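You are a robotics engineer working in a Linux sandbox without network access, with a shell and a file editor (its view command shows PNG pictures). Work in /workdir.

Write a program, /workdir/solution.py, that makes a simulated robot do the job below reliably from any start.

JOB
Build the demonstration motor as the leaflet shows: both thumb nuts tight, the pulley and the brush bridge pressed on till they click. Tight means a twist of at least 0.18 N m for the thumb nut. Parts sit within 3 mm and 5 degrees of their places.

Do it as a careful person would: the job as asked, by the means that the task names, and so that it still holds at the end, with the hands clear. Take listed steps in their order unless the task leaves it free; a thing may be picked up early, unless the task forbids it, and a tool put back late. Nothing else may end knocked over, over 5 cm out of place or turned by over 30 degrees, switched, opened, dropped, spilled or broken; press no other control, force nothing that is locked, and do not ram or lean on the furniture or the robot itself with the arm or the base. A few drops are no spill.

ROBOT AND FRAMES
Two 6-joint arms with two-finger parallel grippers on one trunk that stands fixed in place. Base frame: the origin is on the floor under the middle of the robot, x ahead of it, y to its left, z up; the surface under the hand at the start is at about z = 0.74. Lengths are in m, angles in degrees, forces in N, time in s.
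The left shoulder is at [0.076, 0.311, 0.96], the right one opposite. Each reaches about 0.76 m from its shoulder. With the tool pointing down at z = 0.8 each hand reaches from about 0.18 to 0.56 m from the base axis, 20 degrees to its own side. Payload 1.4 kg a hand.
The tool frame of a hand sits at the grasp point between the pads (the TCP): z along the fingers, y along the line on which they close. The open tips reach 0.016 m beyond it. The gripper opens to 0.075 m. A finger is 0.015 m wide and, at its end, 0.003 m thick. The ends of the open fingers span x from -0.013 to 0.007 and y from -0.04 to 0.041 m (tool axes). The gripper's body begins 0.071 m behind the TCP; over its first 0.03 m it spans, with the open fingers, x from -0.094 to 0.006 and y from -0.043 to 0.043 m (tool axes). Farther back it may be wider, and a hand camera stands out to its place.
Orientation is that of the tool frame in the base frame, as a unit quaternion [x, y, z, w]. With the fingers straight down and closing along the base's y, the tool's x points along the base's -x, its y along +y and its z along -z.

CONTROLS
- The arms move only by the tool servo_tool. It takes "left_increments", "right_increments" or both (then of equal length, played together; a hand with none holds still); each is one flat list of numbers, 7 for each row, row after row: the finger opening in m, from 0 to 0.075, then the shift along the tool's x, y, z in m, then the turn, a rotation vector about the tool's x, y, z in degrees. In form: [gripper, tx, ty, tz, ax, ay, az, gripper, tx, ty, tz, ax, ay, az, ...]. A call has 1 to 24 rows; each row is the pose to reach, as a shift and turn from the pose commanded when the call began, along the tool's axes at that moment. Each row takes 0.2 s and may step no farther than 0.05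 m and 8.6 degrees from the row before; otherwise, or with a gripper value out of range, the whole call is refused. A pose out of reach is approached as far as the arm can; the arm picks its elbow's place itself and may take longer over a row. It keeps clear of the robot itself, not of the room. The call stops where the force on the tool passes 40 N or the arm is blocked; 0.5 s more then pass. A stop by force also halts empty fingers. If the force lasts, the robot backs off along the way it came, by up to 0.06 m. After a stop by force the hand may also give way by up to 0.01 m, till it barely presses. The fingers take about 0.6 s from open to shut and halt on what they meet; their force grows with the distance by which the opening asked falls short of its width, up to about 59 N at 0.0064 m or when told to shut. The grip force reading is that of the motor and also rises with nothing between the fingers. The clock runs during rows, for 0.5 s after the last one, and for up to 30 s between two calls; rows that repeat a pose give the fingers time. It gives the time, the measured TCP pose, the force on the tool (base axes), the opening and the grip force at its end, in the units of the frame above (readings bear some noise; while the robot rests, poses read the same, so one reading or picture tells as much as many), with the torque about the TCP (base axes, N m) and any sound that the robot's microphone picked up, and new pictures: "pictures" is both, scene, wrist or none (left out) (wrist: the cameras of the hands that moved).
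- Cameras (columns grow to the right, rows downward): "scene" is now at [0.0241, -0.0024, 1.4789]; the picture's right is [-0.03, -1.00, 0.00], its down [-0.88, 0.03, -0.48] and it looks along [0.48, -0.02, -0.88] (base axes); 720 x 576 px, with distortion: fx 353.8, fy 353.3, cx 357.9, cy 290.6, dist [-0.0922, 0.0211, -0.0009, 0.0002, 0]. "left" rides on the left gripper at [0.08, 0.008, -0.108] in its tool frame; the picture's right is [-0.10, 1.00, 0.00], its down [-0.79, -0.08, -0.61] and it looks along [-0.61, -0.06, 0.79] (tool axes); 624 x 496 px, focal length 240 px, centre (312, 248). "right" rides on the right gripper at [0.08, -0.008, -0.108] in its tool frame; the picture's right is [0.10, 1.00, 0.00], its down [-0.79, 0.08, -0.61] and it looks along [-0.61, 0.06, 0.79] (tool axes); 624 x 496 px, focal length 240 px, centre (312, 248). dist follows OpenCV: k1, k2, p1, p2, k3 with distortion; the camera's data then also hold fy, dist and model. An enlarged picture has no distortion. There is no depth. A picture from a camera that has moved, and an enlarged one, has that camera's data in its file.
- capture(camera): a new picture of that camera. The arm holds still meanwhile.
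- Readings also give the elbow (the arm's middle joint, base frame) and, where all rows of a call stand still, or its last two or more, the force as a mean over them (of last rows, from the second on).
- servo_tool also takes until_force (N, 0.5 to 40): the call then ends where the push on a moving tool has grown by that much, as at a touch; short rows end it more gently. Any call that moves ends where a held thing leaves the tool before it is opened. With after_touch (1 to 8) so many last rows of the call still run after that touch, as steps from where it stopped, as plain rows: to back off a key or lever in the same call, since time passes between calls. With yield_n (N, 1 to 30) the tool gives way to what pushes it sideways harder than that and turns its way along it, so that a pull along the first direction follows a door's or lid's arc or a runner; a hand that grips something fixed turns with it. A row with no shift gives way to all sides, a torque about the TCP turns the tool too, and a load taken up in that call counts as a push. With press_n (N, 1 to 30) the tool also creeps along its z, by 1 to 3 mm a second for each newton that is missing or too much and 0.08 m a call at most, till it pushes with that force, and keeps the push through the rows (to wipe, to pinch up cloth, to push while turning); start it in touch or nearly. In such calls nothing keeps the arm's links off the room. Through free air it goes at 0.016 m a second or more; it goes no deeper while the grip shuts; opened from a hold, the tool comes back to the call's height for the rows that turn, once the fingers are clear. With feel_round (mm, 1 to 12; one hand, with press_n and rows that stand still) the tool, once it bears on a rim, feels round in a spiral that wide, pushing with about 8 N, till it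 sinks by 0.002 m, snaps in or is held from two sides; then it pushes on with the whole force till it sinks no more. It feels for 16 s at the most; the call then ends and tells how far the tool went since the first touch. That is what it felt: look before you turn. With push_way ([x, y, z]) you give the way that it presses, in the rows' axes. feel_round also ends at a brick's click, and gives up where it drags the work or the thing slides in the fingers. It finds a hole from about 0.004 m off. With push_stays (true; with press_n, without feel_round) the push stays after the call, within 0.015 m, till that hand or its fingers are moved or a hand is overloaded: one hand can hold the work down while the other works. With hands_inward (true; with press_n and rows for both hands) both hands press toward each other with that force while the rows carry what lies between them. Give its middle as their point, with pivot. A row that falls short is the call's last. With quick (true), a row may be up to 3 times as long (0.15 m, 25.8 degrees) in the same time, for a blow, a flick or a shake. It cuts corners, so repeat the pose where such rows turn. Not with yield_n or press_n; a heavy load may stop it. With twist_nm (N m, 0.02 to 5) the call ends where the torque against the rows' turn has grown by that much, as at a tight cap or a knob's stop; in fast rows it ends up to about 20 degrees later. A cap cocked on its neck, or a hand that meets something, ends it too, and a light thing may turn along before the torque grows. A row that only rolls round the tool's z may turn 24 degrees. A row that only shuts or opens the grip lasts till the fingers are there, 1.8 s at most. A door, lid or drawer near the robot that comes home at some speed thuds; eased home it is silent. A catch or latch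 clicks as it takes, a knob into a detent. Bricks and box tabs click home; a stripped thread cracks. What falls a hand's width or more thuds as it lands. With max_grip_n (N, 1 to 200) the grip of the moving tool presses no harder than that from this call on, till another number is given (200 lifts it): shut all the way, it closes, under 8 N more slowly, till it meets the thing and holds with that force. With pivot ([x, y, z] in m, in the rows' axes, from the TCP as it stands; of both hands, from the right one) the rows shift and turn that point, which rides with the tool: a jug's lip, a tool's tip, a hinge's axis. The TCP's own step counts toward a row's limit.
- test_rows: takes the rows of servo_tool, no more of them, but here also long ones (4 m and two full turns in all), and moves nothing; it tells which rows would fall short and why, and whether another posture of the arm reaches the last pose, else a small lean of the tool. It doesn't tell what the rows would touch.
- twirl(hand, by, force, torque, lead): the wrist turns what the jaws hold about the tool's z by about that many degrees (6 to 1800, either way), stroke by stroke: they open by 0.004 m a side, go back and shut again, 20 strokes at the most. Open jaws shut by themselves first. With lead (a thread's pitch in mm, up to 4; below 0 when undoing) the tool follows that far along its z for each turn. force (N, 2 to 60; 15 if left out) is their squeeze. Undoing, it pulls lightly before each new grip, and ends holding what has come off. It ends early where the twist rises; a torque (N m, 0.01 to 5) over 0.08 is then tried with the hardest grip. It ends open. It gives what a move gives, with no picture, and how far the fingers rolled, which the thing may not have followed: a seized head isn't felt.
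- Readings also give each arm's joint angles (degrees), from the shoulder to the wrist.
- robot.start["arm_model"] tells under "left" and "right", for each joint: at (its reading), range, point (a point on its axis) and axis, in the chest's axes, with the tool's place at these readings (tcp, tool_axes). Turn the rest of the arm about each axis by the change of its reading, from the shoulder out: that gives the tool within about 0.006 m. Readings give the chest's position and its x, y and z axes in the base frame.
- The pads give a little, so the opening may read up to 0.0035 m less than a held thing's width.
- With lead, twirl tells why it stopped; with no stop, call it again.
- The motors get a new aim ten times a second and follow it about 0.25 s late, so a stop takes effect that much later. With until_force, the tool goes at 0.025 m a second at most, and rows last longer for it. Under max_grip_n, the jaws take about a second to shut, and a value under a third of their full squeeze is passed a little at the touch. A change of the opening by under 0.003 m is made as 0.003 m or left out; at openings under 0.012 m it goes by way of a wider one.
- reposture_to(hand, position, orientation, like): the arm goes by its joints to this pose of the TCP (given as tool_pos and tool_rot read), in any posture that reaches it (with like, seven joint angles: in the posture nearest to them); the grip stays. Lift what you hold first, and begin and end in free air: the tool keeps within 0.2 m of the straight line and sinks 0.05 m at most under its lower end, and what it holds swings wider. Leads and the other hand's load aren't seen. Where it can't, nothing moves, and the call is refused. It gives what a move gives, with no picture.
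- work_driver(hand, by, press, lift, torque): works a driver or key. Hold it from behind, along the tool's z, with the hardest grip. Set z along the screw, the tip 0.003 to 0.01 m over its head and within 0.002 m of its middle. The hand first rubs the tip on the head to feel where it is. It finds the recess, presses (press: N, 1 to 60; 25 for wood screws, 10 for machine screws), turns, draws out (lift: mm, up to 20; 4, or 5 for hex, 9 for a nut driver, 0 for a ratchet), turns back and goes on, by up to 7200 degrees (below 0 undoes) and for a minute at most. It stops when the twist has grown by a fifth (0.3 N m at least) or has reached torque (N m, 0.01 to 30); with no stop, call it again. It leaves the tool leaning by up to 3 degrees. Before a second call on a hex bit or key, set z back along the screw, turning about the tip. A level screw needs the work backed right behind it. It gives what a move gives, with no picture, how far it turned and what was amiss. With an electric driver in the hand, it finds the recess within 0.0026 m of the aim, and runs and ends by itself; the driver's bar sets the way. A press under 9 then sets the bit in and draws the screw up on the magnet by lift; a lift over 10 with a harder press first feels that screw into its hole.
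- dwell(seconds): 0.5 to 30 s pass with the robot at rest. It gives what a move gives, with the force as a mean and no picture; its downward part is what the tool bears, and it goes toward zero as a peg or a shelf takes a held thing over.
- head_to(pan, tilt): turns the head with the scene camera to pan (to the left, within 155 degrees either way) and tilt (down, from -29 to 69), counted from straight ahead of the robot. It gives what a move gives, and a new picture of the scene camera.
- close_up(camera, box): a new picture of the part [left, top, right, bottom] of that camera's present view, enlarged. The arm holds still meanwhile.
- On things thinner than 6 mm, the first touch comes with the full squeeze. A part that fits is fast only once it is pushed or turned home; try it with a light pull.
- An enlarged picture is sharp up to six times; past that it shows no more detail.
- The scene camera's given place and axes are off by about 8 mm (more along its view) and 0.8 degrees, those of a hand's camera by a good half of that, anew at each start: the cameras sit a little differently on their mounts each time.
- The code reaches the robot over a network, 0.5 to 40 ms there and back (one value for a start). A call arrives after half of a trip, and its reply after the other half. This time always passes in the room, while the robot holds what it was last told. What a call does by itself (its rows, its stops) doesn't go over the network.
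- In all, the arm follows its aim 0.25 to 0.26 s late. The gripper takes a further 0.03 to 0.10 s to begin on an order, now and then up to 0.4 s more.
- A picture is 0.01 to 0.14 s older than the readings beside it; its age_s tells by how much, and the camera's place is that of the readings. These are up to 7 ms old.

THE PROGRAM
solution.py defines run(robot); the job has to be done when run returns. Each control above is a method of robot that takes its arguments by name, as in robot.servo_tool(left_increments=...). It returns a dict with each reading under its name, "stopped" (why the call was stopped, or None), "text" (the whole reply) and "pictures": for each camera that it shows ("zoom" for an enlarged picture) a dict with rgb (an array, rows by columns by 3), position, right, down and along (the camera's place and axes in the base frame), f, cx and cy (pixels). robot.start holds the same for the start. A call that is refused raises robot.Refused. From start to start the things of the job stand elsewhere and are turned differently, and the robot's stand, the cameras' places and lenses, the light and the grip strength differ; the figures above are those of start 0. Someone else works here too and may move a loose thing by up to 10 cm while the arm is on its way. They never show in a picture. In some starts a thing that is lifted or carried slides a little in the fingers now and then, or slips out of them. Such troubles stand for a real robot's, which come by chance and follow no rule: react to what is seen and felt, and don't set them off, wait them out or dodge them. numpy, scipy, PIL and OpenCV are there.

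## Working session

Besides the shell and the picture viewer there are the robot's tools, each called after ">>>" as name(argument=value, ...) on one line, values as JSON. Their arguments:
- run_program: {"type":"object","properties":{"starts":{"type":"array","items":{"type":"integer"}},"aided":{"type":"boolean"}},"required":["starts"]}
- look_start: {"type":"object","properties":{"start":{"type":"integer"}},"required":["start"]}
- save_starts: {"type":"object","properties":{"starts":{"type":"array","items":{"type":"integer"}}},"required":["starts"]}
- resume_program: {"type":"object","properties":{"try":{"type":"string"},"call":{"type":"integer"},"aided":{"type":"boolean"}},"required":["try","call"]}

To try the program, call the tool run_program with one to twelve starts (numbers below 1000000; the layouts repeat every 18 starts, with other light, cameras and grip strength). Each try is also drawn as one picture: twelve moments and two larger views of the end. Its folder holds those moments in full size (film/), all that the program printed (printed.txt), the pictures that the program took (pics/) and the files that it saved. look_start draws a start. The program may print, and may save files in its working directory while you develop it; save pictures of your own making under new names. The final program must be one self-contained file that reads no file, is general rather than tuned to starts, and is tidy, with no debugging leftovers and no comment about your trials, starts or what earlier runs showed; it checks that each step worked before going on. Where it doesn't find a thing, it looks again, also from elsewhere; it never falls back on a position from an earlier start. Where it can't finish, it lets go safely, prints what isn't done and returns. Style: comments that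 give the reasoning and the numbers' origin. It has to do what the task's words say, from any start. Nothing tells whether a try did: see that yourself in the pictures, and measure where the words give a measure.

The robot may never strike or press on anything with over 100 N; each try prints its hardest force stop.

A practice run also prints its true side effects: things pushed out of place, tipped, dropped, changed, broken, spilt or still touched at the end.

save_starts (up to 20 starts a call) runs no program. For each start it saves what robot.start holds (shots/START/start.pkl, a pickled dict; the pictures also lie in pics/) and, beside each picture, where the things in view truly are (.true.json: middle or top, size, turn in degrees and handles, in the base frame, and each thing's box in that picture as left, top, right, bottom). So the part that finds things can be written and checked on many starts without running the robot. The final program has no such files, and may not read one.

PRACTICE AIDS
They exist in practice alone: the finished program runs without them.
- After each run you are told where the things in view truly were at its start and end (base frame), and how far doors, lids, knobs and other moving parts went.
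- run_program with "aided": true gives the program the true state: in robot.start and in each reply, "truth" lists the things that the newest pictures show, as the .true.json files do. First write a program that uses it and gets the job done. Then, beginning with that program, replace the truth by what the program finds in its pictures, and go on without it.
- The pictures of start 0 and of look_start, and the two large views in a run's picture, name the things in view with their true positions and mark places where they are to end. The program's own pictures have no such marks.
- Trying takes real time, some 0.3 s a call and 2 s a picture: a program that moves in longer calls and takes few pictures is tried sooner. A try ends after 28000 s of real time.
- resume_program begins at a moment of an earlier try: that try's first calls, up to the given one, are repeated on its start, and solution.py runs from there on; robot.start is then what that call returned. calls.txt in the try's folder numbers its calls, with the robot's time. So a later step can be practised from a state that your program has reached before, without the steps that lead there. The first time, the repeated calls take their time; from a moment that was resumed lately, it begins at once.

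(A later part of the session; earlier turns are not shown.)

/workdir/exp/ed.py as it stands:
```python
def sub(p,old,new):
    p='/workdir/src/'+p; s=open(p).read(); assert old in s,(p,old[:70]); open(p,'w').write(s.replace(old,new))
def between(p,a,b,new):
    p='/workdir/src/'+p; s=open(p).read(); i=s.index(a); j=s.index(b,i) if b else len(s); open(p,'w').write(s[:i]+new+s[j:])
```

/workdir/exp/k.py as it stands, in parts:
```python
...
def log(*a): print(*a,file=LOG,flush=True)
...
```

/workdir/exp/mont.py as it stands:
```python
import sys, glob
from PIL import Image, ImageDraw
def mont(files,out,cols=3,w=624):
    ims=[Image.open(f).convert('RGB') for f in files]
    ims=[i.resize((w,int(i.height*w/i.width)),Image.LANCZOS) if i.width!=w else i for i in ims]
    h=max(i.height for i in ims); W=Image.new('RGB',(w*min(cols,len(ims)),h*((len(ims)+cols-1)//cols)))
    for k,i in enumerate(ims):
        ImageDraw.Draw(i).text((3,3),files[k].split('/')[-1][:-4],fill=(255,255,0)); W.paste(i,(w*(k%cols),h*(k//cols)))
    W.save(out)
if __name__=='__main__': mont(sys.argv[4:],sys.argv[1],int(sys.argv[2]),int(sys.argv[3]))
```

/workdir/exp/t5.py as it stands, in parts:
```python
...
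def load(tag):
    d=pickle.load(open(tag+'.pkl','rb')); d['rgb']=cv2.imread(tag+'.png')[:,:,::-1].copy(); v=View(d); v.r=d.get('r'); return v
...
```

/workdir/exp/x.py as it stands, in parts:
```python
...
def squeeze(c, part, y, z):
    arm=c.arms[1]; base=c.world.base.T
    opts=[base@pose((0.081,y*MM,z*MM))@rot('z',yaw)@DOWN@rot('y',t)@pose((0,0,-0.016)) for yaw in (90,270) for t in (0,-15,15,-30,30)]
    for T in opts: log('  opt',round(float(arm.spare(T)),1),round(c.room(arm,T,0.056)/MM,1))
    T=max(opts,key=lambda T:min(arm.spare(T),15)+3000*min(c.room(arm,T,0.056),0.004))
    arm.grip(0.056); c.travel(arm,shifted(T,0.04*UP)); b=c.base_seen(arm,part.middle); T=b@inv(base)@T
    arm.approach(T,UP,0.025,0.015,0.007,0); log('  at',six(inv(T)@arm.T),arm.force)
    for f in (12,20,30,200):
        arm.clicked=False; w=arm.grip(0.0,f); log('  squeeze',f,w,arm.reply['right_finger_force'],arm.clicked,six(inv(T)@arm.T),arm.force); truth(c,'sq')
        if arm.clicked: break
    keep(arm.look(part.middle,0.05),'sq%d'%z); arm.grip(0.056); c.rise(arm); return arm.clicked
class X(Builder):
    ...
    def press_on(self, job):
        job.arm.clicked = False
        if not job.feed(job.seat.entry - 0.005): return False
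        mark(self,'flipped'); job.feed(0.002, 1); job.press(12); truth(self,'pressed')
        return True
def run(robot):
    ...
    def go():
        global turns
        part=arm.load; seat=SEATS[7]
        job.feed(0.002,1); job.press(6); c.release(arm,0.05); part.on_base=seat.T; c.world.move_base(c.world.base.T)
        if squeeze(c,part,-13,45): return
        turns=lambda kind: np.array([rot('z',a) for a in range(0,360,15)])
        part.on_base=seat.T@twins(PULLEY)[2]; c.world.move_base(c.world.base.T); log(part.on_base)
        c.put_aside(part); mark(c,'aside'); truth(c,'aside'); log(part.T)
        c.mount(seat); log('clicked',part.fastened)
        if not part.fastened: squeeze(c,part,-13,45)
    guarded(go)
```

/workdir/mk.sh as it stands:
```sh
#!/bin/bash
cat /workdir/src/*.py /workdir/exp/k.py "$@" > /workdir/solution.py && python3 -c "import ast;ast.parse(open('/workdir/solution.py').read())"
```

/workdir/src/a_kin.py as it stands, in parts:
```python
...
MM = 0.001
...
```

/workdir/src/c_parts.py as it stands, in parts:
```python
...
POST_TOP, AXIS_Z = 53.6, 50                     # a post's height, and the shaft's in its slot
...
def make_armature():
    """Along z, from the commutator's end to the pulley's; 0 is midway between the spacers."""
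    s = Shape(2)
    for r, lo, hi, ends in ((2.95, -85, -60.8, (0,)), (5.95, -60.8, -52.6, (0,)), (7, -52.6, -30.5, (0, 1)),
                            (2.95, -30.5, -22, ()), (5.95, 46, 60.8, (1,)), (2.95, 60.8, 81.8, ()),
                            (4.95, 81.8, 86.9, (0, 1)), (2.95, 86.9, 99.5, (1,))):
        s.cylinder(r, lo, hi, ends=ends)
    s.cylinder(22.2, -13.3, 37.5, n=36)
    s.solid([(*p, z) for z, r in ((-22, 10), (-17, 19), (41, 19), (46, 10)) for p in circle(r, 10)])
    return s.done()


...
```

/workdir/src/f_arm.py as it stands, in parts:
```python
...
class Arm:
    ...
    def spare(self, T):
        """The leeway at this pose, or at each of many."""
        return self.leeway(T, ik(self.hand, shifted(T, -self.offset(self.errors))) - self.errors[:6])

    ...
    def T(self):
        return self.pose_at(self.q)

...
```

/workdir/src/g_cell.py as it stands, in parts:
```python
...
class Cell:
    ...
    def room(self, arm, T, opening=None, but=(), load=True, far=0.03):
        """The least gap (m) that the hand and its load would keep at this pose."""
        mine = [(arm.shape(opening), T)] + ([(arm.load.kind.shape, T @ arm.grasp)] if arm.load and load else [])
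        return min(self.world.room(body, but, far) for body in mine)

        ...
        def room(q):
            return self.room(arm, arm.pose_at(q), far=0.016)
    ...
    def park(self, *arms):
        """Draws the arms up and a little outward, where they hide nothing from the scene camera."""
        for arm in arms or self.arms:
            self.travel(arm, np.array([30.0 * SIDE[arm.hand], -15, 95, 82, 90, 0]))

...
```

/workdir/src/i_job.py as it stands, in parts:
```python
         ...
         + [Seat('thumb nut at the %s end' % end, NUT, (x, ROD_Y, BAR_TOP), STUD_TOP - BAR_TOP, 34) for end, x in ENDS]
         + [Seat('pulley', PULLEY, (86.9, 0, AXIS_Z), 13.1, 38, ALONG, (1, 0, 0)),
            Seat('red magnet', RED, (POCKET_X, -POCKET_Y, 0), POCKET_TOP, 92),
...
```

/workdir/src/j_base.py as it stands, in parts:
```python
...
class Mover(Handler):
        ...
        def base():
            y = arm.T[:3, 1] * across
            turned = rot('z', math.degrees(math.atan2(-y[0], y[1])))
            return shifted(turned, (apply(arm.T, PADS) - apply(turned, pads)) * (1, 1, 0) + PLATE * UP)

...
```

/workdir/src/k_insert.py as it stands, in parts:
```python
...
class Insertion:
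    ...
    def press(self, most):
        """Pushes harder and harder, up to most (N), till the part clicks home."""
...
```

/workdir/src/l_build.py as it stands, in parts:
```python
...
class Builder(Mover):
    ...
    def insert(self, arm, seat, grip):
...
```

```bash
cd /workdir; ./lg 021_start0
```

```text
 feed 0 [ 3.8 0.1 -0.4 0.1 -0.4 0. ] [ 3.1 0.1 -1. ]
 feed 0 [ 0.3 0.4 -0.6 0. -0.2 0.1] [2.3 1.2 0.2]
 press 2 [-2.9 0.5 -0.3 0. 0.3 -0.1] [ 3.5 0.3 -1.1] False
 press 4 [-4.3 0.2 -0.3 0. 0.1 -0.1] [ 5.1 0.3 -0.3] False
 press 6 [-5.9 -0.3 -0.7 0. 0. 0. ] [ 6. -0.9 -0.6] False
 opt -90.0 -2.1
 opt 32.2 0.5
 opt -90.0 -4.8
 opt 52.7 2.6
 opt -90.0 -2.2
 opt -13.5 0.3
 opt -18.7 -0.8
 opt -9.9 0.9
 opt -90.0 -3.9
 opt -8.4 0.9
n001_base 0.89 265 [ 0.5 -0.4 0.2 0.2 0.6 0.3]
 at [ 0.1 -1. -0.5 0.1 -0.1 -0.1] [ 0.6 -0.1 1.2]
 squeeze 12 0.0386 10.0 False [ 1.8 -1.2 1.5 0. -0.1 -0.1] [-0.41 0.11 1.12]
 T sq [('motor base', [0.349, 0.042, 0.785], -4.0, 0), ('armature', [0.356, 0.043, 0.808], -94.0, 90), ('pulley', [0.442, 0.036, 0.808], -95.0, 90)]
 squeeze 20 0.0382 16.1 False [ 1.8 -1.2 1.4 0.1 -0.2 -0. ] [-1.75 -0.36 1.39]
 T sq [('motor base', [0.349, 0.042, 0.785], -4.0, 0), ('armature', [0.356, 0.043, 0.808], -94.0, 90), ('pulley', [0.442, 0.036, 0.808], -95.0, 90)]
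 squeeze 30 0.0382 27.0 False [ 1.7 -0.9 1.5 0.1 -0.2 -0. ] [-0.51 0.11 1.42]
 T sq [('motor base', [0.349, 0.042, 0.785], -4.0, 0), ('armature', [0.356, 0.043, 0.808], -94.0, 90), ('pulley', [0.442, 0.036, 0.808], -95.0, 90)]
 squeeze 200 0.0371 58.7 False [ 1.8 -0.8 1.5 0.1 -0.2 0.1] [-2.86 -0.95 1.71]
 T sq [('motor base', [0.349, 0.042, 0.785], -4.0, 0), ('armature', [0.355, 0.043, 0.808], -94.0, 90), ('pulley', [0.441, 0.036, 0.808], -96.0, 90)]
[[ 0. 0. -1. 0.1 ]
 [ 0. -1. -0. 0. ]
 [-1. 0. -0. 0.05]
 [ 0. 0. 0. 1. ]]
ASIDE pulley 1.3 1
n002_sight pulley 0.88 0.002 [-0. -0.5 -1.1] [-2.3 -1.2 -0.5]
pick left pulley lean 90 w 32.8/34.0 [ 0.5 0.3 1.2 -0.2 0.2 -0.2] drop 2.0 [-0.39 0.39 0.4 ]
n003_held pulley 0.82 181 [ 0.9 -0. -1.2 -0.9 0.8 0.1]
n004_held pulley 0.89 180 [ 0. 0. -0. -1.2 0. -0.1]
down [-0.8 -1. -1.4 -0. -0. 0.6] [-1. -0.5 5.2]
CHECKPOINT aside call 51 sim 1016 wall 98 cpu 4
 T aside [('motor base', [0.349, 0.042, 0.785], -4.0, 0), ('armature', [0.356, 0.042, 0.808], -94.0, 90), ('pulley', [0.427, 0.198, 0.763], 151.0, 90)]
[[-0. 0.87 0.5 0.42]
 [ 0. -0.5 0.87 0.19]
 [ 1. 0. 0. 0.76]
 [ 0. 0. 0. 1. ]]
PLAN pulley 1.5 [('l', -90, 34, (0.0), (0.5))] cpu 0.3
n005_sight pulley 0.91 0.002 [ 0.1 -0.1 0.6] [-0.4 -2.1 0.6]
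pick left pulley lean -90 w 32.4/34.0 [ 1.7 0.8 1. -0.3 -0.1 -0.1] drop 1.4 [-0.16 0.2 0.2 ]
n006_held pulley 0.87 171 [ 2.3 -0. 0.3 -0.2 -0.1 0.7]
n007_held pulley 0.85 168 [ 0.1 0. -0.1 -0.2 0. -0. ]
n008_base 0.90 83 [-1.2 -1. -1.6 -0.1 0.5 -0.5]
n009_held pulley 0.82 156 [-0. 0. -0. -0.1 -0.1 -0. ]
n010_base 0.98 96 [-1. -1.1 -1.1 -0.1 0.2 -0.4]
lined [18.8 0. -0.1 -0. 0.2 0.1]
 feed 0 [14.1 0.3 0.1 -0.1 -0.1 0.3] [ 2.1 -1. -0.8]
 feed 0 [ 9.9 -0.3 0.1 -0.1 -0.2 0.2] [ 1.8 -1. 0.1]
 feed 0 [ 5.9 -0.5 0.5 -0.1 -0.2 0.2] [ 3. -1.9 0. ]
CHECKPOINT flipped call 74 sim 1045 wall 136 cpu 6
 feed 0 [ 2.1 -0.2 0.4 -0.1 -0.2 0.2] [ 1.2 0.7 -0.3]
 feed 0 [-0.6 -0.5 0.7 -0.2 -0.7 0.1] [ 2.7 -0.8 -0.9]
 press 2 [-2.6 -0.1 0.7 -0. -0.1 -0.1] [ 1.9 -0.4 0.3] False
 press 4 [-3.4 -0.2 0.9 -0.1 -0.3 0.1] [ 6.1 -0.2 0.5] False
 press 6 [-4.4 0.1 1. -0.1 -0.3 0.1] [ 9. -1.1 -0.7] False
 press 8 [-5.6 -0.3 0.8 -0. -0.1 0.1] [ 6.6 0.5 -1.3] False
 press 10 [-6.2 -0.1 0.8 -0.1 -0.3 0.1] [11.9 -0.9 0.8] False
 press 12 [-7.2 -0.2 0.9 -0.3 -0.3 -0.1] [11.7 -0.6 -0.8] False
 T pressed [('motor base', [0.349, 0.042, 0.785], -4.0, 0), ('armature', [0.356, 0.042, 0.808], -94.0, 90), ('pulley', [0.443, 0.036, 0.808], 83.0, 88)]
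clicked False
 opt -90.0 -2.1
 opt 32.2 0.5
 opt -90.0 -4.8
 opt 52.7 2.6
 opt -90.0 -2.2
 opt -13.5 0.3
 opt -18.7 -0.8
 opt -9.9 0.9
 opt -90.0 -3.9
 opt -8.4 0.9
n011_base 0.92 264 [-1.1 0.3 -0. 0.2 0.6 0.7]
 SAYS 93 servo_tool ['right hand out of reach, approached as far as the arm can: row 3 (row 3: the arm would meet the other arm; short by 0.003 m and 0.0 degrees)']
 SAYS 94 servo_tool ['right hand out of reach, approached as far as the arm can: row 4 (row 4: the arm would meet the other arm; short by 0.007 m and 1.0 degrees)']
 SAYS 95 servo_tool ['right hand out of reach, approached as far as the arm can: row 5 (row 5: the arm would meet the other arm; short by 0.009 m and 1.0 degrees)']
 at [-18.2 -25.4 -36.7 5.4 -2.2 -0.2] [-1.2 -5. 7.1]
 squeeze 12 0.0 4.6 False [-14. -18.3 -32.7 3.5 -1.9 -0.2] [-0.97 -5.25 7.04]
 T sq [('motor base', [0.349, 0.042, 0.785], -4.0, 0), ('armature', [0.356, 0.042, 0.808], -94.0, 90), ('pulley', [0.443, 0.036, 0.808], 86.0, 90)]
 squeeze 20 0.0 4.5 False [-13.9 -18.3 -32.6 3.5 -1.9 -0.2] [-1.28 -4.86 6.15]
 T sq [('motor base', [0.349, 0.042, 0.785], -4.0, 0), ('armature', [0.356, 0.042, 0.808], -94.0, 90), ('pulley', [0.443, 0.036, 0.808], 86.0, 90)]
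 squeeze 30 0.0 3.9 False [-13.8 -18.2 -32.7 3.5 -1.9 -0.1] [-1.01 -5.01 6.48]
 T sq [('motor base', [0.349, 0.042, 0.785], -4.0, 0), ('armature', [0.356, 0.042, 0.808], -94.0, 90), ('pulley', [0.443, 0.036, 0.808], 86.0, 90)]
 squeeze 200 0.0 4.1 False [-13.8 -18.2 -32.6 3.5 -1.9 -0.1] [-1.03 -5.14 6.71]
 T sq [('motor base', [0.349, 0.042, 0.785], -4.0, 0), ('armature', [0.356, 0.042, 0.808], -94.0, 90), ('pulley', [0.443, 0.036, 0.808], 86.0, 90)]
 SAYS 106 servo_tool ['right hand out of reach, approached as far as the arm can: row 4 (row 4: the arm would meet the other arm; short by 0.01 m and 0.0 degrees)']
```

```bash
cd /workdir && python3 - <<'E'
import sys; sys.path.insert(0,'/workdir/exp')
from ed import *
sub('c_parts.py',"(2.95, 60.8, 81.8, ()),\n                            (4.95, 81.8, 86.9, (0, 1)), (2.95, 86.9, 99.5, (1,))","(2.95, 60.8, 81.2, ()),\n                            (4.95, 81.2, 86.2, (0, 1)), (2.95, 86.2, 99.2, (1,))")
sub('i_job.py',"(86.9, 0, AXIS_Z), 13.1","(86.2, 0, AXIS_Z), 13.3")
s=open('exp/x.py').read()
s=s.replace("    arm=c.arms[1]; base=c.world.base.T\n","    arm=c.arms[1]; base=c.world.base.T; c.park(c.arms[0])\n").replace("    for T in opts: log('  opt',round(float(arm.spare(T)),1),round(c.room(arm,T,0.056)/MM,1))\n","")
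s=s.replace("        if squeeze(c,part,-13,45): return\n","").replace("job.press(12)","job.press(14)")
s=s.replace("        if not part.fastened: squeeze(c,part,-13,45)","        if not part.fastened: squeeze(c,part,-13,45) or squeeze(c,part,-4,57)")
open('exp/x.py','w').write(s)
E
./mk.sh exp/x.py
```

```text
(no output)
```

>>> resume_program(try="017_start0", call=656, aided=true)

```text
start 0: the program ran to its end; ended at 1035 s after 68 calls; force stops 0; side effects: none; picture: runs/022_start0/film.png
truly, at the start (base frame, m): motor base middle [0.413, -0.038, 0.785], turned 25.0 degrees; bearing post middle [0.325, 0.225, 0.773], turned 40.0 degrees; bearing bar middle [0.572, 0.262, 0.752], turned 141.0 degrees; bearing post middle [0.532, 0.169, 0.773], turned 141.0 degrees; bearing bar middle [0.453, 0.199, 0.752], turned -51.0 degrees; armature middle [0.327, -0.321, 0.776], turned 1.0 degrees; red magnet middle [0.403, -0.223, 0.781], turned -59.0 degrees; blue magnet middle [0.392, -0.351, 0.781], turned 8.0 degrees; thumb nut middle [0.457, 0.347, 0.753], turned 64.0 degrees; thumb nut middle [0.381, 0.19, 0.753], turned -25.0 degrees; pulley middle [0.566, -0.208, 0.747], turned 11.0 degrees; brush bridge middle [0.528, -0.424, 0.752], turned -51.0 degrees; armature board middle [0.397, -0.32, 0.759], turned -89.0 degrees; bearing board middle [0.443, 0.26, 0.743], turned -93.0 degrees
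truly, at the end (base frame, m): motor base middle [0.349, 0.042, 0.785], turned -4.0 degrees; bearing post middle [0.279, 0.048, 0.785], turned -4.0 degrees; bearing bar middle [0.419, 0.038, 0.818], turned 178.0 degrees; bearing post middle [0.419, 0.038, 0.785], turned 176.0 degrees; bearing bar middle [0.28, 0.047, 0.818], turned -4.0 degrees; armature middle [0.356, 0.042, 0.808], turned -94.0 degrees; red magnet middle [0.403, -0.223, 0.781], turned -59.0 degrees; blue magnet middle [0.392, -0.351, 0.781], turned 8.0 degrees; thumb nut middle [0.28, 0.063, 0.831], turned 81.0 degrees; thumb nut middle [0.42, 0.053, 0.831], turned 39.0 degrees; pulley middle [0.442, 0.036, 0.808], turned 86.0 degrees; brush bridge middle [0.528, -0.424, 0.752], turned -51.0 degrees; bearing board middle [0.443, 0.26, 0.743], turned -93.0 degrees; motor leaflet middle [0.759, -0.1, 0.873], turned -87.0 degrees; armature board middle [0.397, -0.32, 0.759], turned -89.0 degrees
```

```bash
cd /workdir; ./lg 022_start0 lined
```

```text
lined [19.5 -0.3 0.3 -0. -0.2 0.2]
 feed 0 [13.2 -0.2 -0.9 0.1 0.1 0.1] [-1.8 1.3 -0.8]
 feed 0 [ 9.4 -0.6 0.3 -0.2 -0. 0.1] [ 2.3 -0.3 0.5]
 feed 0 [ 5.3 -0.5 0.4 0.2 0.1 0.1] [ 2.3 -0.9 -0.6]
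CHECKPOINT flipped call 55 sim 1021 wall 83 cpu 5
 feed 0 [ 0.6 -0.5 0.4 0.1 -0. 0.1] [ 1.6 -0.4 0.2]
 press 2 [-1. -0.4 0.5 0. 0.1 -0. ] [ 3.7 -0.3 -1.4] False
 press 4 [-2.4 -0.1 0.5 -0.2 -0.1 -0.1] [ 4.3 0.2 -0.4] False
 press 6 [-2.9 -0.3 0.6 -0.2 -0.3 -0.1] [ 5. -0.5 -0.8] False
 press 8 [-3.9 -0.4 0.8 -0.2 -0.2 -0.1] [10.4 -0.3 -0.4] False
 press 10 [-4.9 -0.3 0.7 -0.2 -0.1 -0.1] [11.5 -0.8 -1.1] False
 press 12 [-5.7 -0.4 0.5 -0.2 -0.2 -0.1] [10.8 1.2 -2.1] False
 SAYS 63 servo_tool ['heard: snap']
 press 14 [-7.3 -0. 0.8 -0.2 -0.1 -0. ] [16. -1. -1.4] True
 T pressed [('motor base', [0.349, 0.042, 0.785], -4.0, 0), ('armature', [0.356, 0.042, 0.808], -94.0, 90), ('pulley', [0.442, 0.036, 0.808], 85.0, 89)]
clicked True
```

```bash
cd /workdir && ls runs/022_start0/*.png runs/017_start0/n03*.png; python3 exp/mont.py /tmp/m.png 3 640 runs/017_start0/n03[1-6]*.png runs/022_start0/n00[2358]*.png; python3 - <<'E'
import json,glob,numpy as np
np.set_printoptions(precision=2,suppress=True)
fs=sorted(f for f in glob.glob('/workdir/runs/017_start0/pics/*.json') if 'true' not in f)
for f in fs[-26:]:
    d=json.load(open(f)); print(f[-14:],np.array(d['position']),np.array(d['right']),np.array(d['down']),np.array(d['along']))
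E
```

```text
runs/017_start0/n030_held.png
runs/017_start0/n031_base.png
runs/017_start0/n032_held.png
runs/017_start0/n033_base.png
runs/017_start0/n034_held.png
runs/017_start0/n035_base.png
runs/017_start0/n036_held.png
runs/017_start0/n037_base.png
runs/017_start0/n038_held.png
runs/017_start0/n039_base.png
runs/022_start0/film.png
runs/022_start0/n001_sight.png
runs/022_start0/n002_held.png
runs/022_start0/n003_held.png
runs/022_start0/n004_sight.png
runs/022_start0/n005_held.png
runs/022_start0/n006_held.png
runs/022_start0/n007_base.png
runs/022_start0/n008_held.png
runs/022_start0/n009_base.png
/641_zoom.json [ 0.38 -0.02  0.91] [-0.02  0.9   0.44] [ 0.79 -0.26  0.56] [ 0.62  0.36 -0.7 ]
/642_zoom.json [ 0.38 -0.02  0.91] [-0.02  0.9   0.44] [ 0.79 -0.26  0.56] [ 0.62  0.36 -0.7 ]
/647_zoom.json [ 0.38 -0.02  0.91] [-0.02  0.89  0.45] [ 0.79 -0.26  0.56] [ 0.62  0.37 -0.7 ]
/648_zoom.json [ 0.38 -0.02  0.91] [-0.02  0.89  0.45] [ 0.79 -0.26  0.56] [ 0.62  0.37 -0.7 ]
/672_zoom.json [ 0.4  -0.02  0.91] [-0.02  0.9   0.43] [ 0.79 -0.25  0.56] [ 0.61  0.35 -0.71]
673_right.json [ 0.4  -0.02  0.91] [-0.02  0.9   0.43] [ 0.79 -0.25  0.56] [ 0.61  0.35 -0.71]
/677_zoom.json [ 0.39 -0.02  0.91] [-0.02  0.91  0.42] [ 0.79 -0.24  0.56] [ 0.61  0.34 -0.71]
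/678_zoom.json [ 0.39 -0.02  0.91] [-0.02  0.91  0.42] [ 0.79 -0.24  0.56] [ 0.61  0.34 -0.72]
/688_zoom.json [ 0.4  -0.02  0.91] [-0.02  0.91  0.42] [ 0.8  -0.24  0.56] [ 0.6   0.34 -0.72]
689_right.json [ 0.4  -0.02  0.91] [-0.02  0.91  0.42] [ 0.8  -0.24  0.56] [ 0.6   0.34 -0.72]
/693_zoom.json [ 0.39 -0.02  0.91] [-0.03  0.91  0.41] [ 0.79 -0.23  0.57] [ 0.62  0.34 -0.71]
694_right.json [ 0.39 -0.02  0.91] [-0.03  0.91  0.41] [ 0.79 -0.23  0.57] [ 0.62  0.34 -0.71]
/700_zoom.json [ 0.38 -0.01  0.91] [-0.03  0.9   0.43] [ 0.78 -0.25  0.57] [ 0.62  0.35 -0.7 ]
/701_zoom.json [ 0.38 -0.01  0.91] [-0.03  0.9   0.43] [ 0.78 -0.25  0.57] [ 0.62  0.35 -0.7 ]
/732_zoom.json [ 0.29 -0.03  0.97] [-0.02  0.91  0.41] [ 0.92 -0.14  0.36] [ 0.38  0.39 -0.84]
/736_zoom.json [ 0.03 -0.    1.48] [ 0. -1.  0.] [-0.87 -0.   -0.5 ] [ 0.5   0.   -0.87]
/737_zoom.json [ 0.03 -0.    1.48] [ 0. -1.  0.] [-0.87 -0.   -0.5 ] [ 0.5   0.   -0.87]
/738_zoom.json [ 0.03 -0.    1.48] [ 0. -1.  0.] [-0.87 -0.   -0.5 ] [ 0.5   0.   -0.87]
/739_zoom.json [ 0.03 -0.    1.48] [ 0. -1.  0.] [-0.87 -0.   -0.5 ] [ 0.5   0.   -0.87]
/743_zoom.json [ 0.39 -0.04  0.96] [-0.82 -0.58  0.02] [-0.36  0.53  0.77] [-0.46  0.62 -0.64]
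/744_zoom.json [ 0.39 -0.04  0.96] [-0.82 -0.58  0.02] [-0.36  0.53  0.77] [-0.46  0.62 -0.64]
/747_zoom.json [ 0.34 -0.06  0.96] [-1.   -0.08 -0.01] [-0.06  0.65  0.76] [-0.06  0.76 -0.65]
/752_zoom.json [ 0.34 -0.07  0.92] [-1.   -0.08 -0.02] [-0.06  0.64  0.77] [-0.05  0.77 -0.64]
/760_zoom.json [ 0.34 -0.07  0.92] [-0.99 -0.14 -0.03] [-0.12  0.64  0.76] [-0.08  0.75 -0.65]
/763_zoom.json [ 0.34 -0.07  0.96] [-1.   -0.08 -0.01] [-0.06  0.65  0.76] [-0.06  0.76 -0.65]
/764_zoom.json [ 0.34 -0.07  0.96] [-1.   -0.08 -0.01] [-0.06  0.65  0.76] [-0.06  0.76 -0.65]
```

View /tmp/m.png

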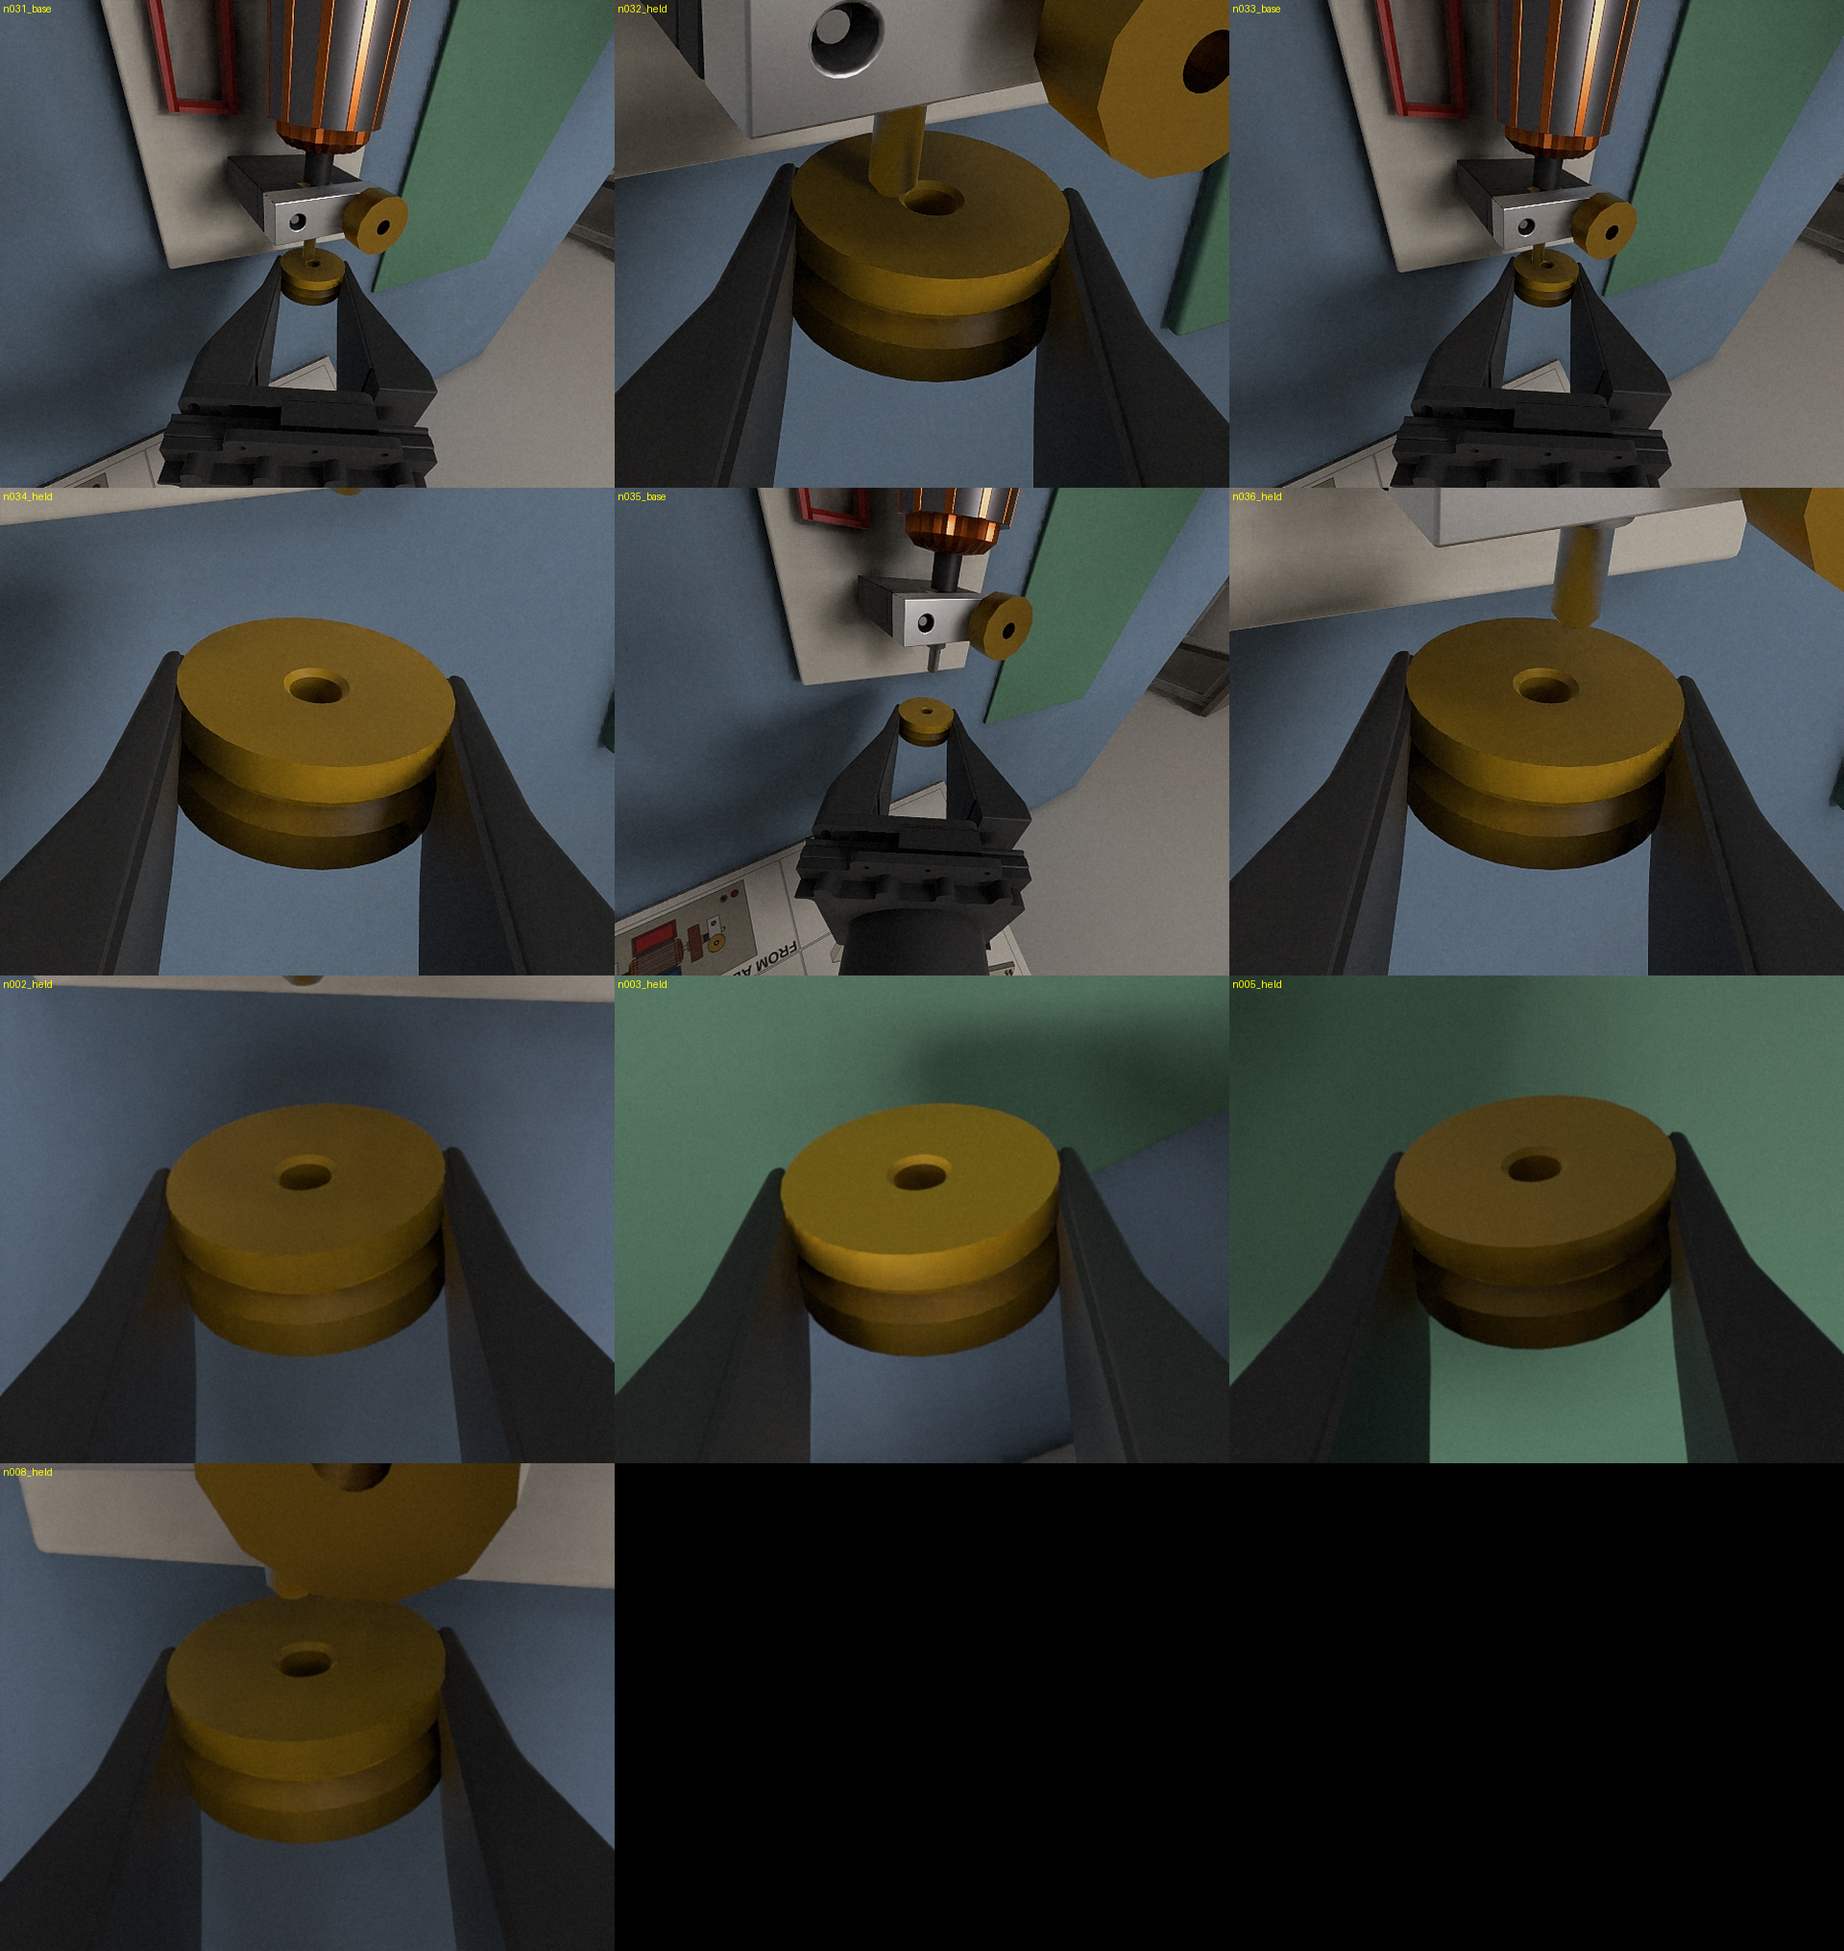

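```bash
cd /workdir && sed -n 188,203p runs/017_start0/log.txt | cut -c1-150; python3 - <<'E'
import json,glob,numpy as np,pickle,cv2
np.set_printoptions(precision=2,suppress=True)
fs=sorted(f for f in glob.glob('/workdir/runs/017_start0/pics/*.json') if 'true' not in f)
ims={f:cv2.imread(f[:-4]+'png') for f in fs[-60:]}
for n in sorted(glob.glob('/workdir/runs/017_start0/n0[12]*.png')):
    d=pickle.load(open(n[:-3]+'pkl','rb'))
    if d['r']['name']!='pulley': continue
    a=cv2.imread(n); f=[f for f,b in ims.items() if b.shape==a.shape and (a==b).all()]
    j=json.load(open(f[0])); Rw=np.array([j['right'],j['down'],j['along']]).T; Rv=np.array([d['right'],d['down'],d['along']]).T
    z=Rv.T@d['r']['things'][0][:3,2]
    print(n[-16:],'axis in camera',z,'in world',Rw@z)
E
```

```text
PLAN pulley 4.7 [('r', 38, 34, np.float64(0.4), np.float64(0.6)), ('r', -90, 34, np.float64(0.0), np.float64(1.6))] cpu 2.1
RESYNC right [-0.9  0.6 -1.7 -0.   0.2 -0.8] [-1.2 -1.3  0.4]
n021_sight pulley 0.85 0.002 [2.  0.6 0. ] [0.  0.4 2. ]
pick right pulley lean 38 w 32.0/34.0 [-1.7  2.4  0.2 -0.6  0.1 -0.3] drop 0.3 [ 0.51 -0.04  1.08]
n022_held pulley 0.83 117 [ 0.3 -0.1  0.3 -0.6 -2.3 -0. ]
n023_held pulley 0.83 118 [-0.  -0.   0.1 -0.4  0.2  0.8]
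down [-0.5  0.2 -0.1  0.5 -0.1  0.1] [-1.9 -0.1  6.3]
PLAN pulley 2.6 [('r', -90, 34, np.float64(0.0), np.float64(1.6))] cpu 1.2
n024_sight pulley 0.76 0.002 [-0.2  0.3  0.1] [-1.  -1.2  1.9]
pick right pulley lean -90 w 32.0/34.0 [ 1.3  0.7  0.6  0.1  0.2 -0. ] drop 0.1 [-0.4   0.37  2.  ]
n025_held pulley 0.89 169 [ 1.2 -0.1 -0.2 -0.8 -0.  -0.2]
n026_held pulley 0.92 171 [ 0.3  0.   2.4 -0.8 -1.   0. ]
n027_base 0.80 84 [-0.7  1.1  1.3 -0.3 -0.2  0. ]
n028_held pulley 0.92 168 [-0.1  0.   0.1 -0.5  0.  -0. ]
n029_base 0.89 98 [0.8 1.2 0.2 0.3 0.1 0.3]
lined [21.2  0.2 -0.6 -0.2  0.4 -0.6]
0/n021_sight.png axis in camera [ 0.06 -0.04 -1.  ] in world [0.01 0.01 1.  ]
t0/n022_held.png axis in camera [ 0.05 -0.04 -1.  ] in world [ 0.06 -0.01  1.  ]
t0/n023_held.png axis in camera [ 0.05 -0.03 -1.  ] in world [-0.87 -0.49  0.05]
0/n024_sight.png axis in camera [ 0.1  -0.78 -0.61] in world [-0.86 -0.5   0.06]
t0/n025_held.png axis in camera [-0.1   0.79  0.61] in world [ 0.86  0.5  -0.06]
t0/n026_held.png axis in camera [-0.1  0.8  0.6] in world [ 1.   -0.09 -0.02]
t0/n028_held.png axis in camera [-0.1  0.8  0.6] in world [ 1.   -0.07 -0.03]
```

```bash
cd /workdir && sed -n 1,75p src/e_world.py && sed -n 165,276p src/e_world.py; grep -n "^def \|^class " src/a_kin.py src/b_model.py src/d_vision.py
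```

```text
# ---------------------------------------------------------------- what lies on the table

class Thing:
    """A thing with its pose; T is None while it isn't known where it is. on_base: its pose in the
    base's frame, if it is on there. seat: the place that it has been put in."""

    def __init__(self, kind):
        self.kind, self.T, self.on_base, self.seat = kind, None, None, None
        self.held = self.fastened = False

    @property
    def middle(self):
        return apply(self.T, self.kind.middle)

    @property
    def body(self):
        return self.kind.shape, self.T


def top_view(views, grain=0.0012):
    """Pictures from one eye, joined as if that camera looked straight down on the table."""
    eye = views[0].eye
    size = (int(1.4 / grain), int(0.7 / grain))         # y from 0.65 to -0.75, x from 0.82 to 0.12
    f = (eye[2] - TABLE) / grain
    top = View({'rgb': np.zeros((*size[::-1], 3), np.uint8), 'f': f, 'cx': (0.65 - eye[1]) / grain, 'cy': (0.82 - eye[0]) / grain},
               pose(eye, np.array([(0, -1, 0), (-1, 0, 0), (0, 0, -1)]).T), views[0].white)
    rays = top.ray(np.dstack(np.meshgrid(np.arange(size[0]), np.arange(size[1]))))
    best = np.full(size[::-1], -1e9)
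    for view in views:
        uv = view.project(eye + rays).astype(np.float32)
        inner = np.minimum(uv, view.size - 1 - uv).min(2)
        use = (inner > best) & (inner > 0)
        top.rgb[use], best[use] = cv2.remap(view.rgb, uv, None, cv2.INTER_CUBIC)[use], inner[use]
    return top


def polygon(mask):
    return cv2.approxPolyDP(cv2.convexHull(cv2.findNonZero(mask.astype(np.uint8))), 4, True)[:, 0]


def lies_flat(kind, T, within=3.0):
    up = np.abs(T[2, :3])
    return (max(up[2], math.hypot(up[0], up[1])) if kind.round else up.max()) > math.cos(math.radians(within))


class World:
    def __init__(self):
        self.base = Thing(BASE)
        # Tall things come first, since they may hide the low ones.
        self.parts = [Thing(k) for k in (ARMATURE, RED, BLUE, POST, POST, BRIDGE, PULLEY, BAR, BAR, NUT, NUT)]
        self.table, self.walls, self.boards, self.cradle, self.leaflet = None, [], [], None, None
        self.extra = []                                 # the hand, while its camera's picture is searched

    def bodies(self, but=()):
        things = [t.body for t in [self.base, *self.parts] if t.T is not None and not t.held and t not in but]
        return things + [b for b in (self.cradle, self.leaflet) if b] + self.extra

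    def put(self, part, T):
        part.T = T
        if part.kind is ARMATURE and self.cradle is None and abs(T[2, 3] - BOARD - 0.030) < 0.002:
            along = unit(T[:3, 2] * (1, 1, 0))
            self.cradle = CRADLE, pose(T[:3, 3], np.array([-UP, np.cross(along, -UP), along]).T)

    def room(self, body, but=(), far=0.03, graze=0.0):
        """The least gap (m), up to far, between a (shape, pose) pair and everything else. The
        table and the boards count as graze lower, since a fingertip may brush them."""
        P = apply(body[1], body[0].corners)
        low, high = P.min(0) - far, P.max(0) + far
        least = min(far, P[:, 2].min() - TABLE + graze, *(-(P[:, :2] @ wall[:2] + wall[2]).max() for wall in self.walls))
        for other in self.bodies(but) + [(shape, shifted(T, -graze * UP)) for shape, T in self.boards]:
            Q = apply(other[1], other[0].corners)
            if np.all(Q.max(0) > low) and np.all(Q.min(0) < high):
                least = min(least, clearance(body, other, far))
        free = self.table_mask(view, height) * (1 - cv2.dilate(covered(view, known), np.ones((3, 3))))

        def density(paint, width):
            patch = cv2.morphologyEx(paint(*view.tones()) * free, cv2.MORPH_OPEN, np.ones((max(2, int(width * px)),) * 2))
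            return cv2.stackBlur(patch.astype(np.float32), (int(min(np.median(kind.size), 0.09) * px) * 2 + 1,) * 2)
        weight = density(kind.paint, 0.004)
        if kind is BASE:                                # white, with some red and some blue near
            weight *= np.minimum(1, 40 * np.sqrt(np.abs(density(RED.paint, 0) * density(BLUE.paint, 0))))
        best = Fit(None)
        for _ in range(tries):
            _, most, _, uv = cv2.minMaxLoc(weight)
            if most < 0.08 or best.support > GOOD_FIT:
                break
            found = self.near(thing, view, view.on_level(uv, height), 0.006 + 0.4 * kind.radius)
            best = max(best, found, key=lambda f: f.support)
            cv2.circle(weight, uv, int(0.9 * kind.radius * px), 0, -1)
        return best

    def on_table(self, P, margin=0.0):
        return (P[..., :2] @ self.table[:, :2].T + self.table[:, 2]).max(-1) < -margin

    def table_mask(self, view, height):
        uv = np.dstack(np.meshgrid(*(np.arange(0, n, 4) + 1.5 for n in view.size)))
        mask = self.on_table(view.on_level(uv, height), 0.003) & (view.ray(uv)[..., 2] < 0)
        return cv2.resize(mask.astype(np.uint8), tuple(view.size), interpolation=cv2.INTER_NEAREST)

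    def find_table(self, top):
        mask = cv2.morphologyEx(is_table(*top.tones()).astype(np.uint8), cv2.MORPH_OPEN, np.ones((7, 7)))
        _, labels, stats, _ = cv2.connectedComponentsWithStats(mask)
        large = np.flatnonzero(stats[1:, 4] > 0.1 * stats[1:, 4].max()) + 1
        self.table = ConvexHull(top.on_level(polygon(np.isin(labels, large)), TABLE)[:, :2]).equations
        self.walls = self.table[self.table[:, 0] > -0.5]    # one may stand at any edge but the robot's

    def find_leaflet(self, top):
        """The leaflet is the white sheet that runs out of the far side of the top view."""
        self.leaflet = None
        mask = BASE.paint(*top.tones()) & (cv2.dilate(covered(top, self.bodies()), np.ones((7, 7))) == 0)
        mask &= self.table_mask(top, TABLE) > 0
        mask = cv2.morphologyEx(cv2.morphologyEx(mask.astype(np.uint8), cv2.MORPH_OPEN, np.ones((3, 3))), cv2.MORPH_CLOSE, np.ones((5, 5)))
        _, labels, stats, _ = cv2.connectedComponentsWithStats(mask)
        far = [i for i in range(1, len(stats)) if stats[i, 1] < 12 and stats[i, 4] > 500]
        if far:
            hull = top.on_level(polygon(np.isin(labels, far)), TABLE)
            a, b = max(zip(hull, np.roll(hull, 1, 0)), key=lambda ab: abs(ab[0][1] - ab[1][1]) * (ab[0][0] + ab[1][0] < 2 * hull[:, 0].max() - 0.01))
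            sheet = Shape(20)                           # 0.42 m wide, 0.265 m tall, leaning back
            sheet.box(-4, 190, -218, 218, 0, 2)
            sheet.solid([(x, y, z) for y in (-218, 218) for x, z in ((-4, 0), (190, 0), (50, 270), (130, 270))])
            self.leaflet = sheet.done(), pose((a + b) / 2) @ rot('z', wrap(math.degrees(math.atan2(*(b - a)[1::-1])) + 90, 180))

    def find_boards(self, top):
        tone = top.tones()
        plate = cv2.dilate(covered(top, [b for b in (self.base.body, self.leaflet) if b]), np.ones((7, 7)))
        self.boards = []
        for paint in (is_green_board, is_cream_board):
            mask = cv2.morphologyEx((paint(*tone) & (plate == 0)).astype(np.uint8), cv2.MORPH_OPEN, np.ones((5, 5)))
            count, labels, stats, middles = cv2.connectedComponentsWithStats(mask)
            patches = [i for i in range(1, count) if stats[i, 4] > 300 and self.on_table(top.on_level(middles[i], BOARD))]
            if patches:
                main = max(patches, key=lambda i: stats[i, 4])
                pieces = [i for i in patches if np.linalg.norm(middles[i] - middles[main]) < 150]
                P = top.on_level(np.argwhere(np.isin(labels, pieces))[:, ::-1], BOARD)[:, :2]
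                middle, (a, b), angle = cv2.minAreaRect((P / MM).astype(np.float32))
                slab = Shape(10)
                slab.box(-a / 2 - 1.5, a / 2 + 1.5, -b / 2 - 1.5, b / 2 + 1.5, 0, 6)     # blur trims the patch
                self.boards.append((slab.done(), pose((middle[0] * MM, middle[1] * MM, TABLE)) @ rot('z', angle)))


GOOD_FIT, FAIR_FIT = 0.78, 0.6      # right fits find 0.8 to 0.95 of their edges, wrong ones under 0.6


def right_way_up(kind, found, view, others):
    """A post's top has the brass of the bearing, and a magnet's letter stands nearer its top."""
    if kind is POST:
        spots = [(x, y, z) for x in (-9, 9) for y in (-5, 0, 5) for z in (46.5 if y == 0 else 50,)]
        spots += [(x, y, 53.5) for x in (-6, 0, 6) for y in (-5, 5)]
        def mark(r, b, v): return np.clip(-b, 0, 1)
    elif kind in (RED, BLUE):
        spots = [(x, y, z) for x in range(-10, 11, 2) for y in (-10, 10) for z in range(46, 59, 2)]
        def mark(r, b, v): return np.clip(1 - 2 * np.hypot(r, b), 0, 1)
    else:
        return found
    marks = []
    for T in (found.T, found.T @ pose(kind.middle) @ rot('x', 180) @ pose(-kind.middle)):
        P = apply(T, np.array(spots) * MM)
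        uv = view.project(P)
        seen = view.inside(uv) & ~hidden(view.eye, P, [(kind.shape, T), *others], 0.0012)
        colour = view.smooth(1)[tuple(np.rint(uv[seen]).astype(int).T[::-1])]
        marks.append((mark(*tones(colour, view.white)).mean() if seen.any() else 0.12 * (kind is POST), T))
    if marks[1][0] > marks[0][0] + 0.03:
        found.T = marks[1][1]
    return found


def plate_white(view, T):
    """The plate's colour, from spots of it that nothing stands on."""
    uv = view.project(apply(T, [(x * MM, y * MM, 0) for x in range(-115, 116, 10) for y in (-58, -40, 40, 58) if abs(x - 12) > 40]))
    uv = uv[view.inside(uv)].astype(int)
    colours = view.smooth(1)[uv[:, 1], uv[:, 0]]
    return np.median(colours[colours.min(1) >= np.median(colours.min(1))], axis=0)


def rough_white(view):
    """The brightest twelfth of the middle of a top view is plate and cream board."""
    h, w = view.rgb.shape[:2]
    colours = view.rgb[h // 4:3 * h // 4:3, w // 4:4 * w // 5:3].reshape(-1, 3).astype(np.float32)
    return np.median(colours[colours.min(1) > np.percentile(colours.min(1), 92)], axis=0)


def levelling(T, eye):
    """The correction of a camera's pose that puts the base, as it saw it, flat on the table."""
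    tilt = pose(eye, level(T[:3, 2])) @ pose(-eye)
    return shifted(tilt, (0, 0, PLATE - (tilt @ T)[2, 3]))
src/a_kin.py:17:def pose(p=(0, 0, 0), R=None):
src/a_kin.py:25:def rot(axis, deg):
src/a_kin.py:33:def inv(T):
src/a_kin.py:37:def apply(T, P):
src/a_kin.py:41:def rotvec(R):
src/a_kin.py:45:def turn(v):
src/a_kin.py:49:def unit(v):
src/a_kin.py:53:def wrap(deg, period=360.0):
src/a_kin.py:57:def gap(A, B):
src/a_kin.py:63:def blend(A, B, t):
src/a_kin.py:67:def shifted(T, d):
src/a_kin.py:73:def level(v, to=UP):
src/a_kin.py:82:def yaw_of(T):
src/a_kin.py:101:def joints_read(hand, reading):
src/a_kin.py:106:def links(hand, q):
src/a_kin.py:115:def fk(hand, q):
src/a_kin.py:119:def ik(hand, T):
src/a_kin.py:139:def slack(q):
src/a_kin.py:152:def berth(hand, T, q, walls):
src/b_model.py:5:class Shape:
src/b_model.py:79:def circle(r, n):
src/b_model.py:84:def depth_in(shape, P):
src/b_model.py:89:def hidden(eye, P, things, margin=0.0004):
src/b_model.py:104:def clearance(A, B, far=0.03):
src/d_vision.py:5:def camera_of(picture):
src/d_vision.py:10:class View:
src/d_vision.py:58:def outline(shape, T, eye):
src/d_vision.py:73:def normals(view, P, D):
src/d_vision.py:80:def in_sight(shape, T, view, others=()):
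src/d_vision.py:89:def steps_across(view, uv, n, reach):
src/d_vision.py:108:class Fit:
src/d_vision.py:115:def fit(shape, T, views, others=(), reach=0.004, prior=None, stop=0.7):
src/d_vision.py:159:def edge_maps(view):
src/d_vision.py:171:def tones(rgb, white):
src/d_vision.py:178:def covered(view, things):
src/d_vision.py:188:def search(kind, attitudes, view, centre, reach, others=(), keep=4):
src/d_vision.py:229:def apart(kind, A, B):
src/d_vision.py:240:def twins(kind):
```

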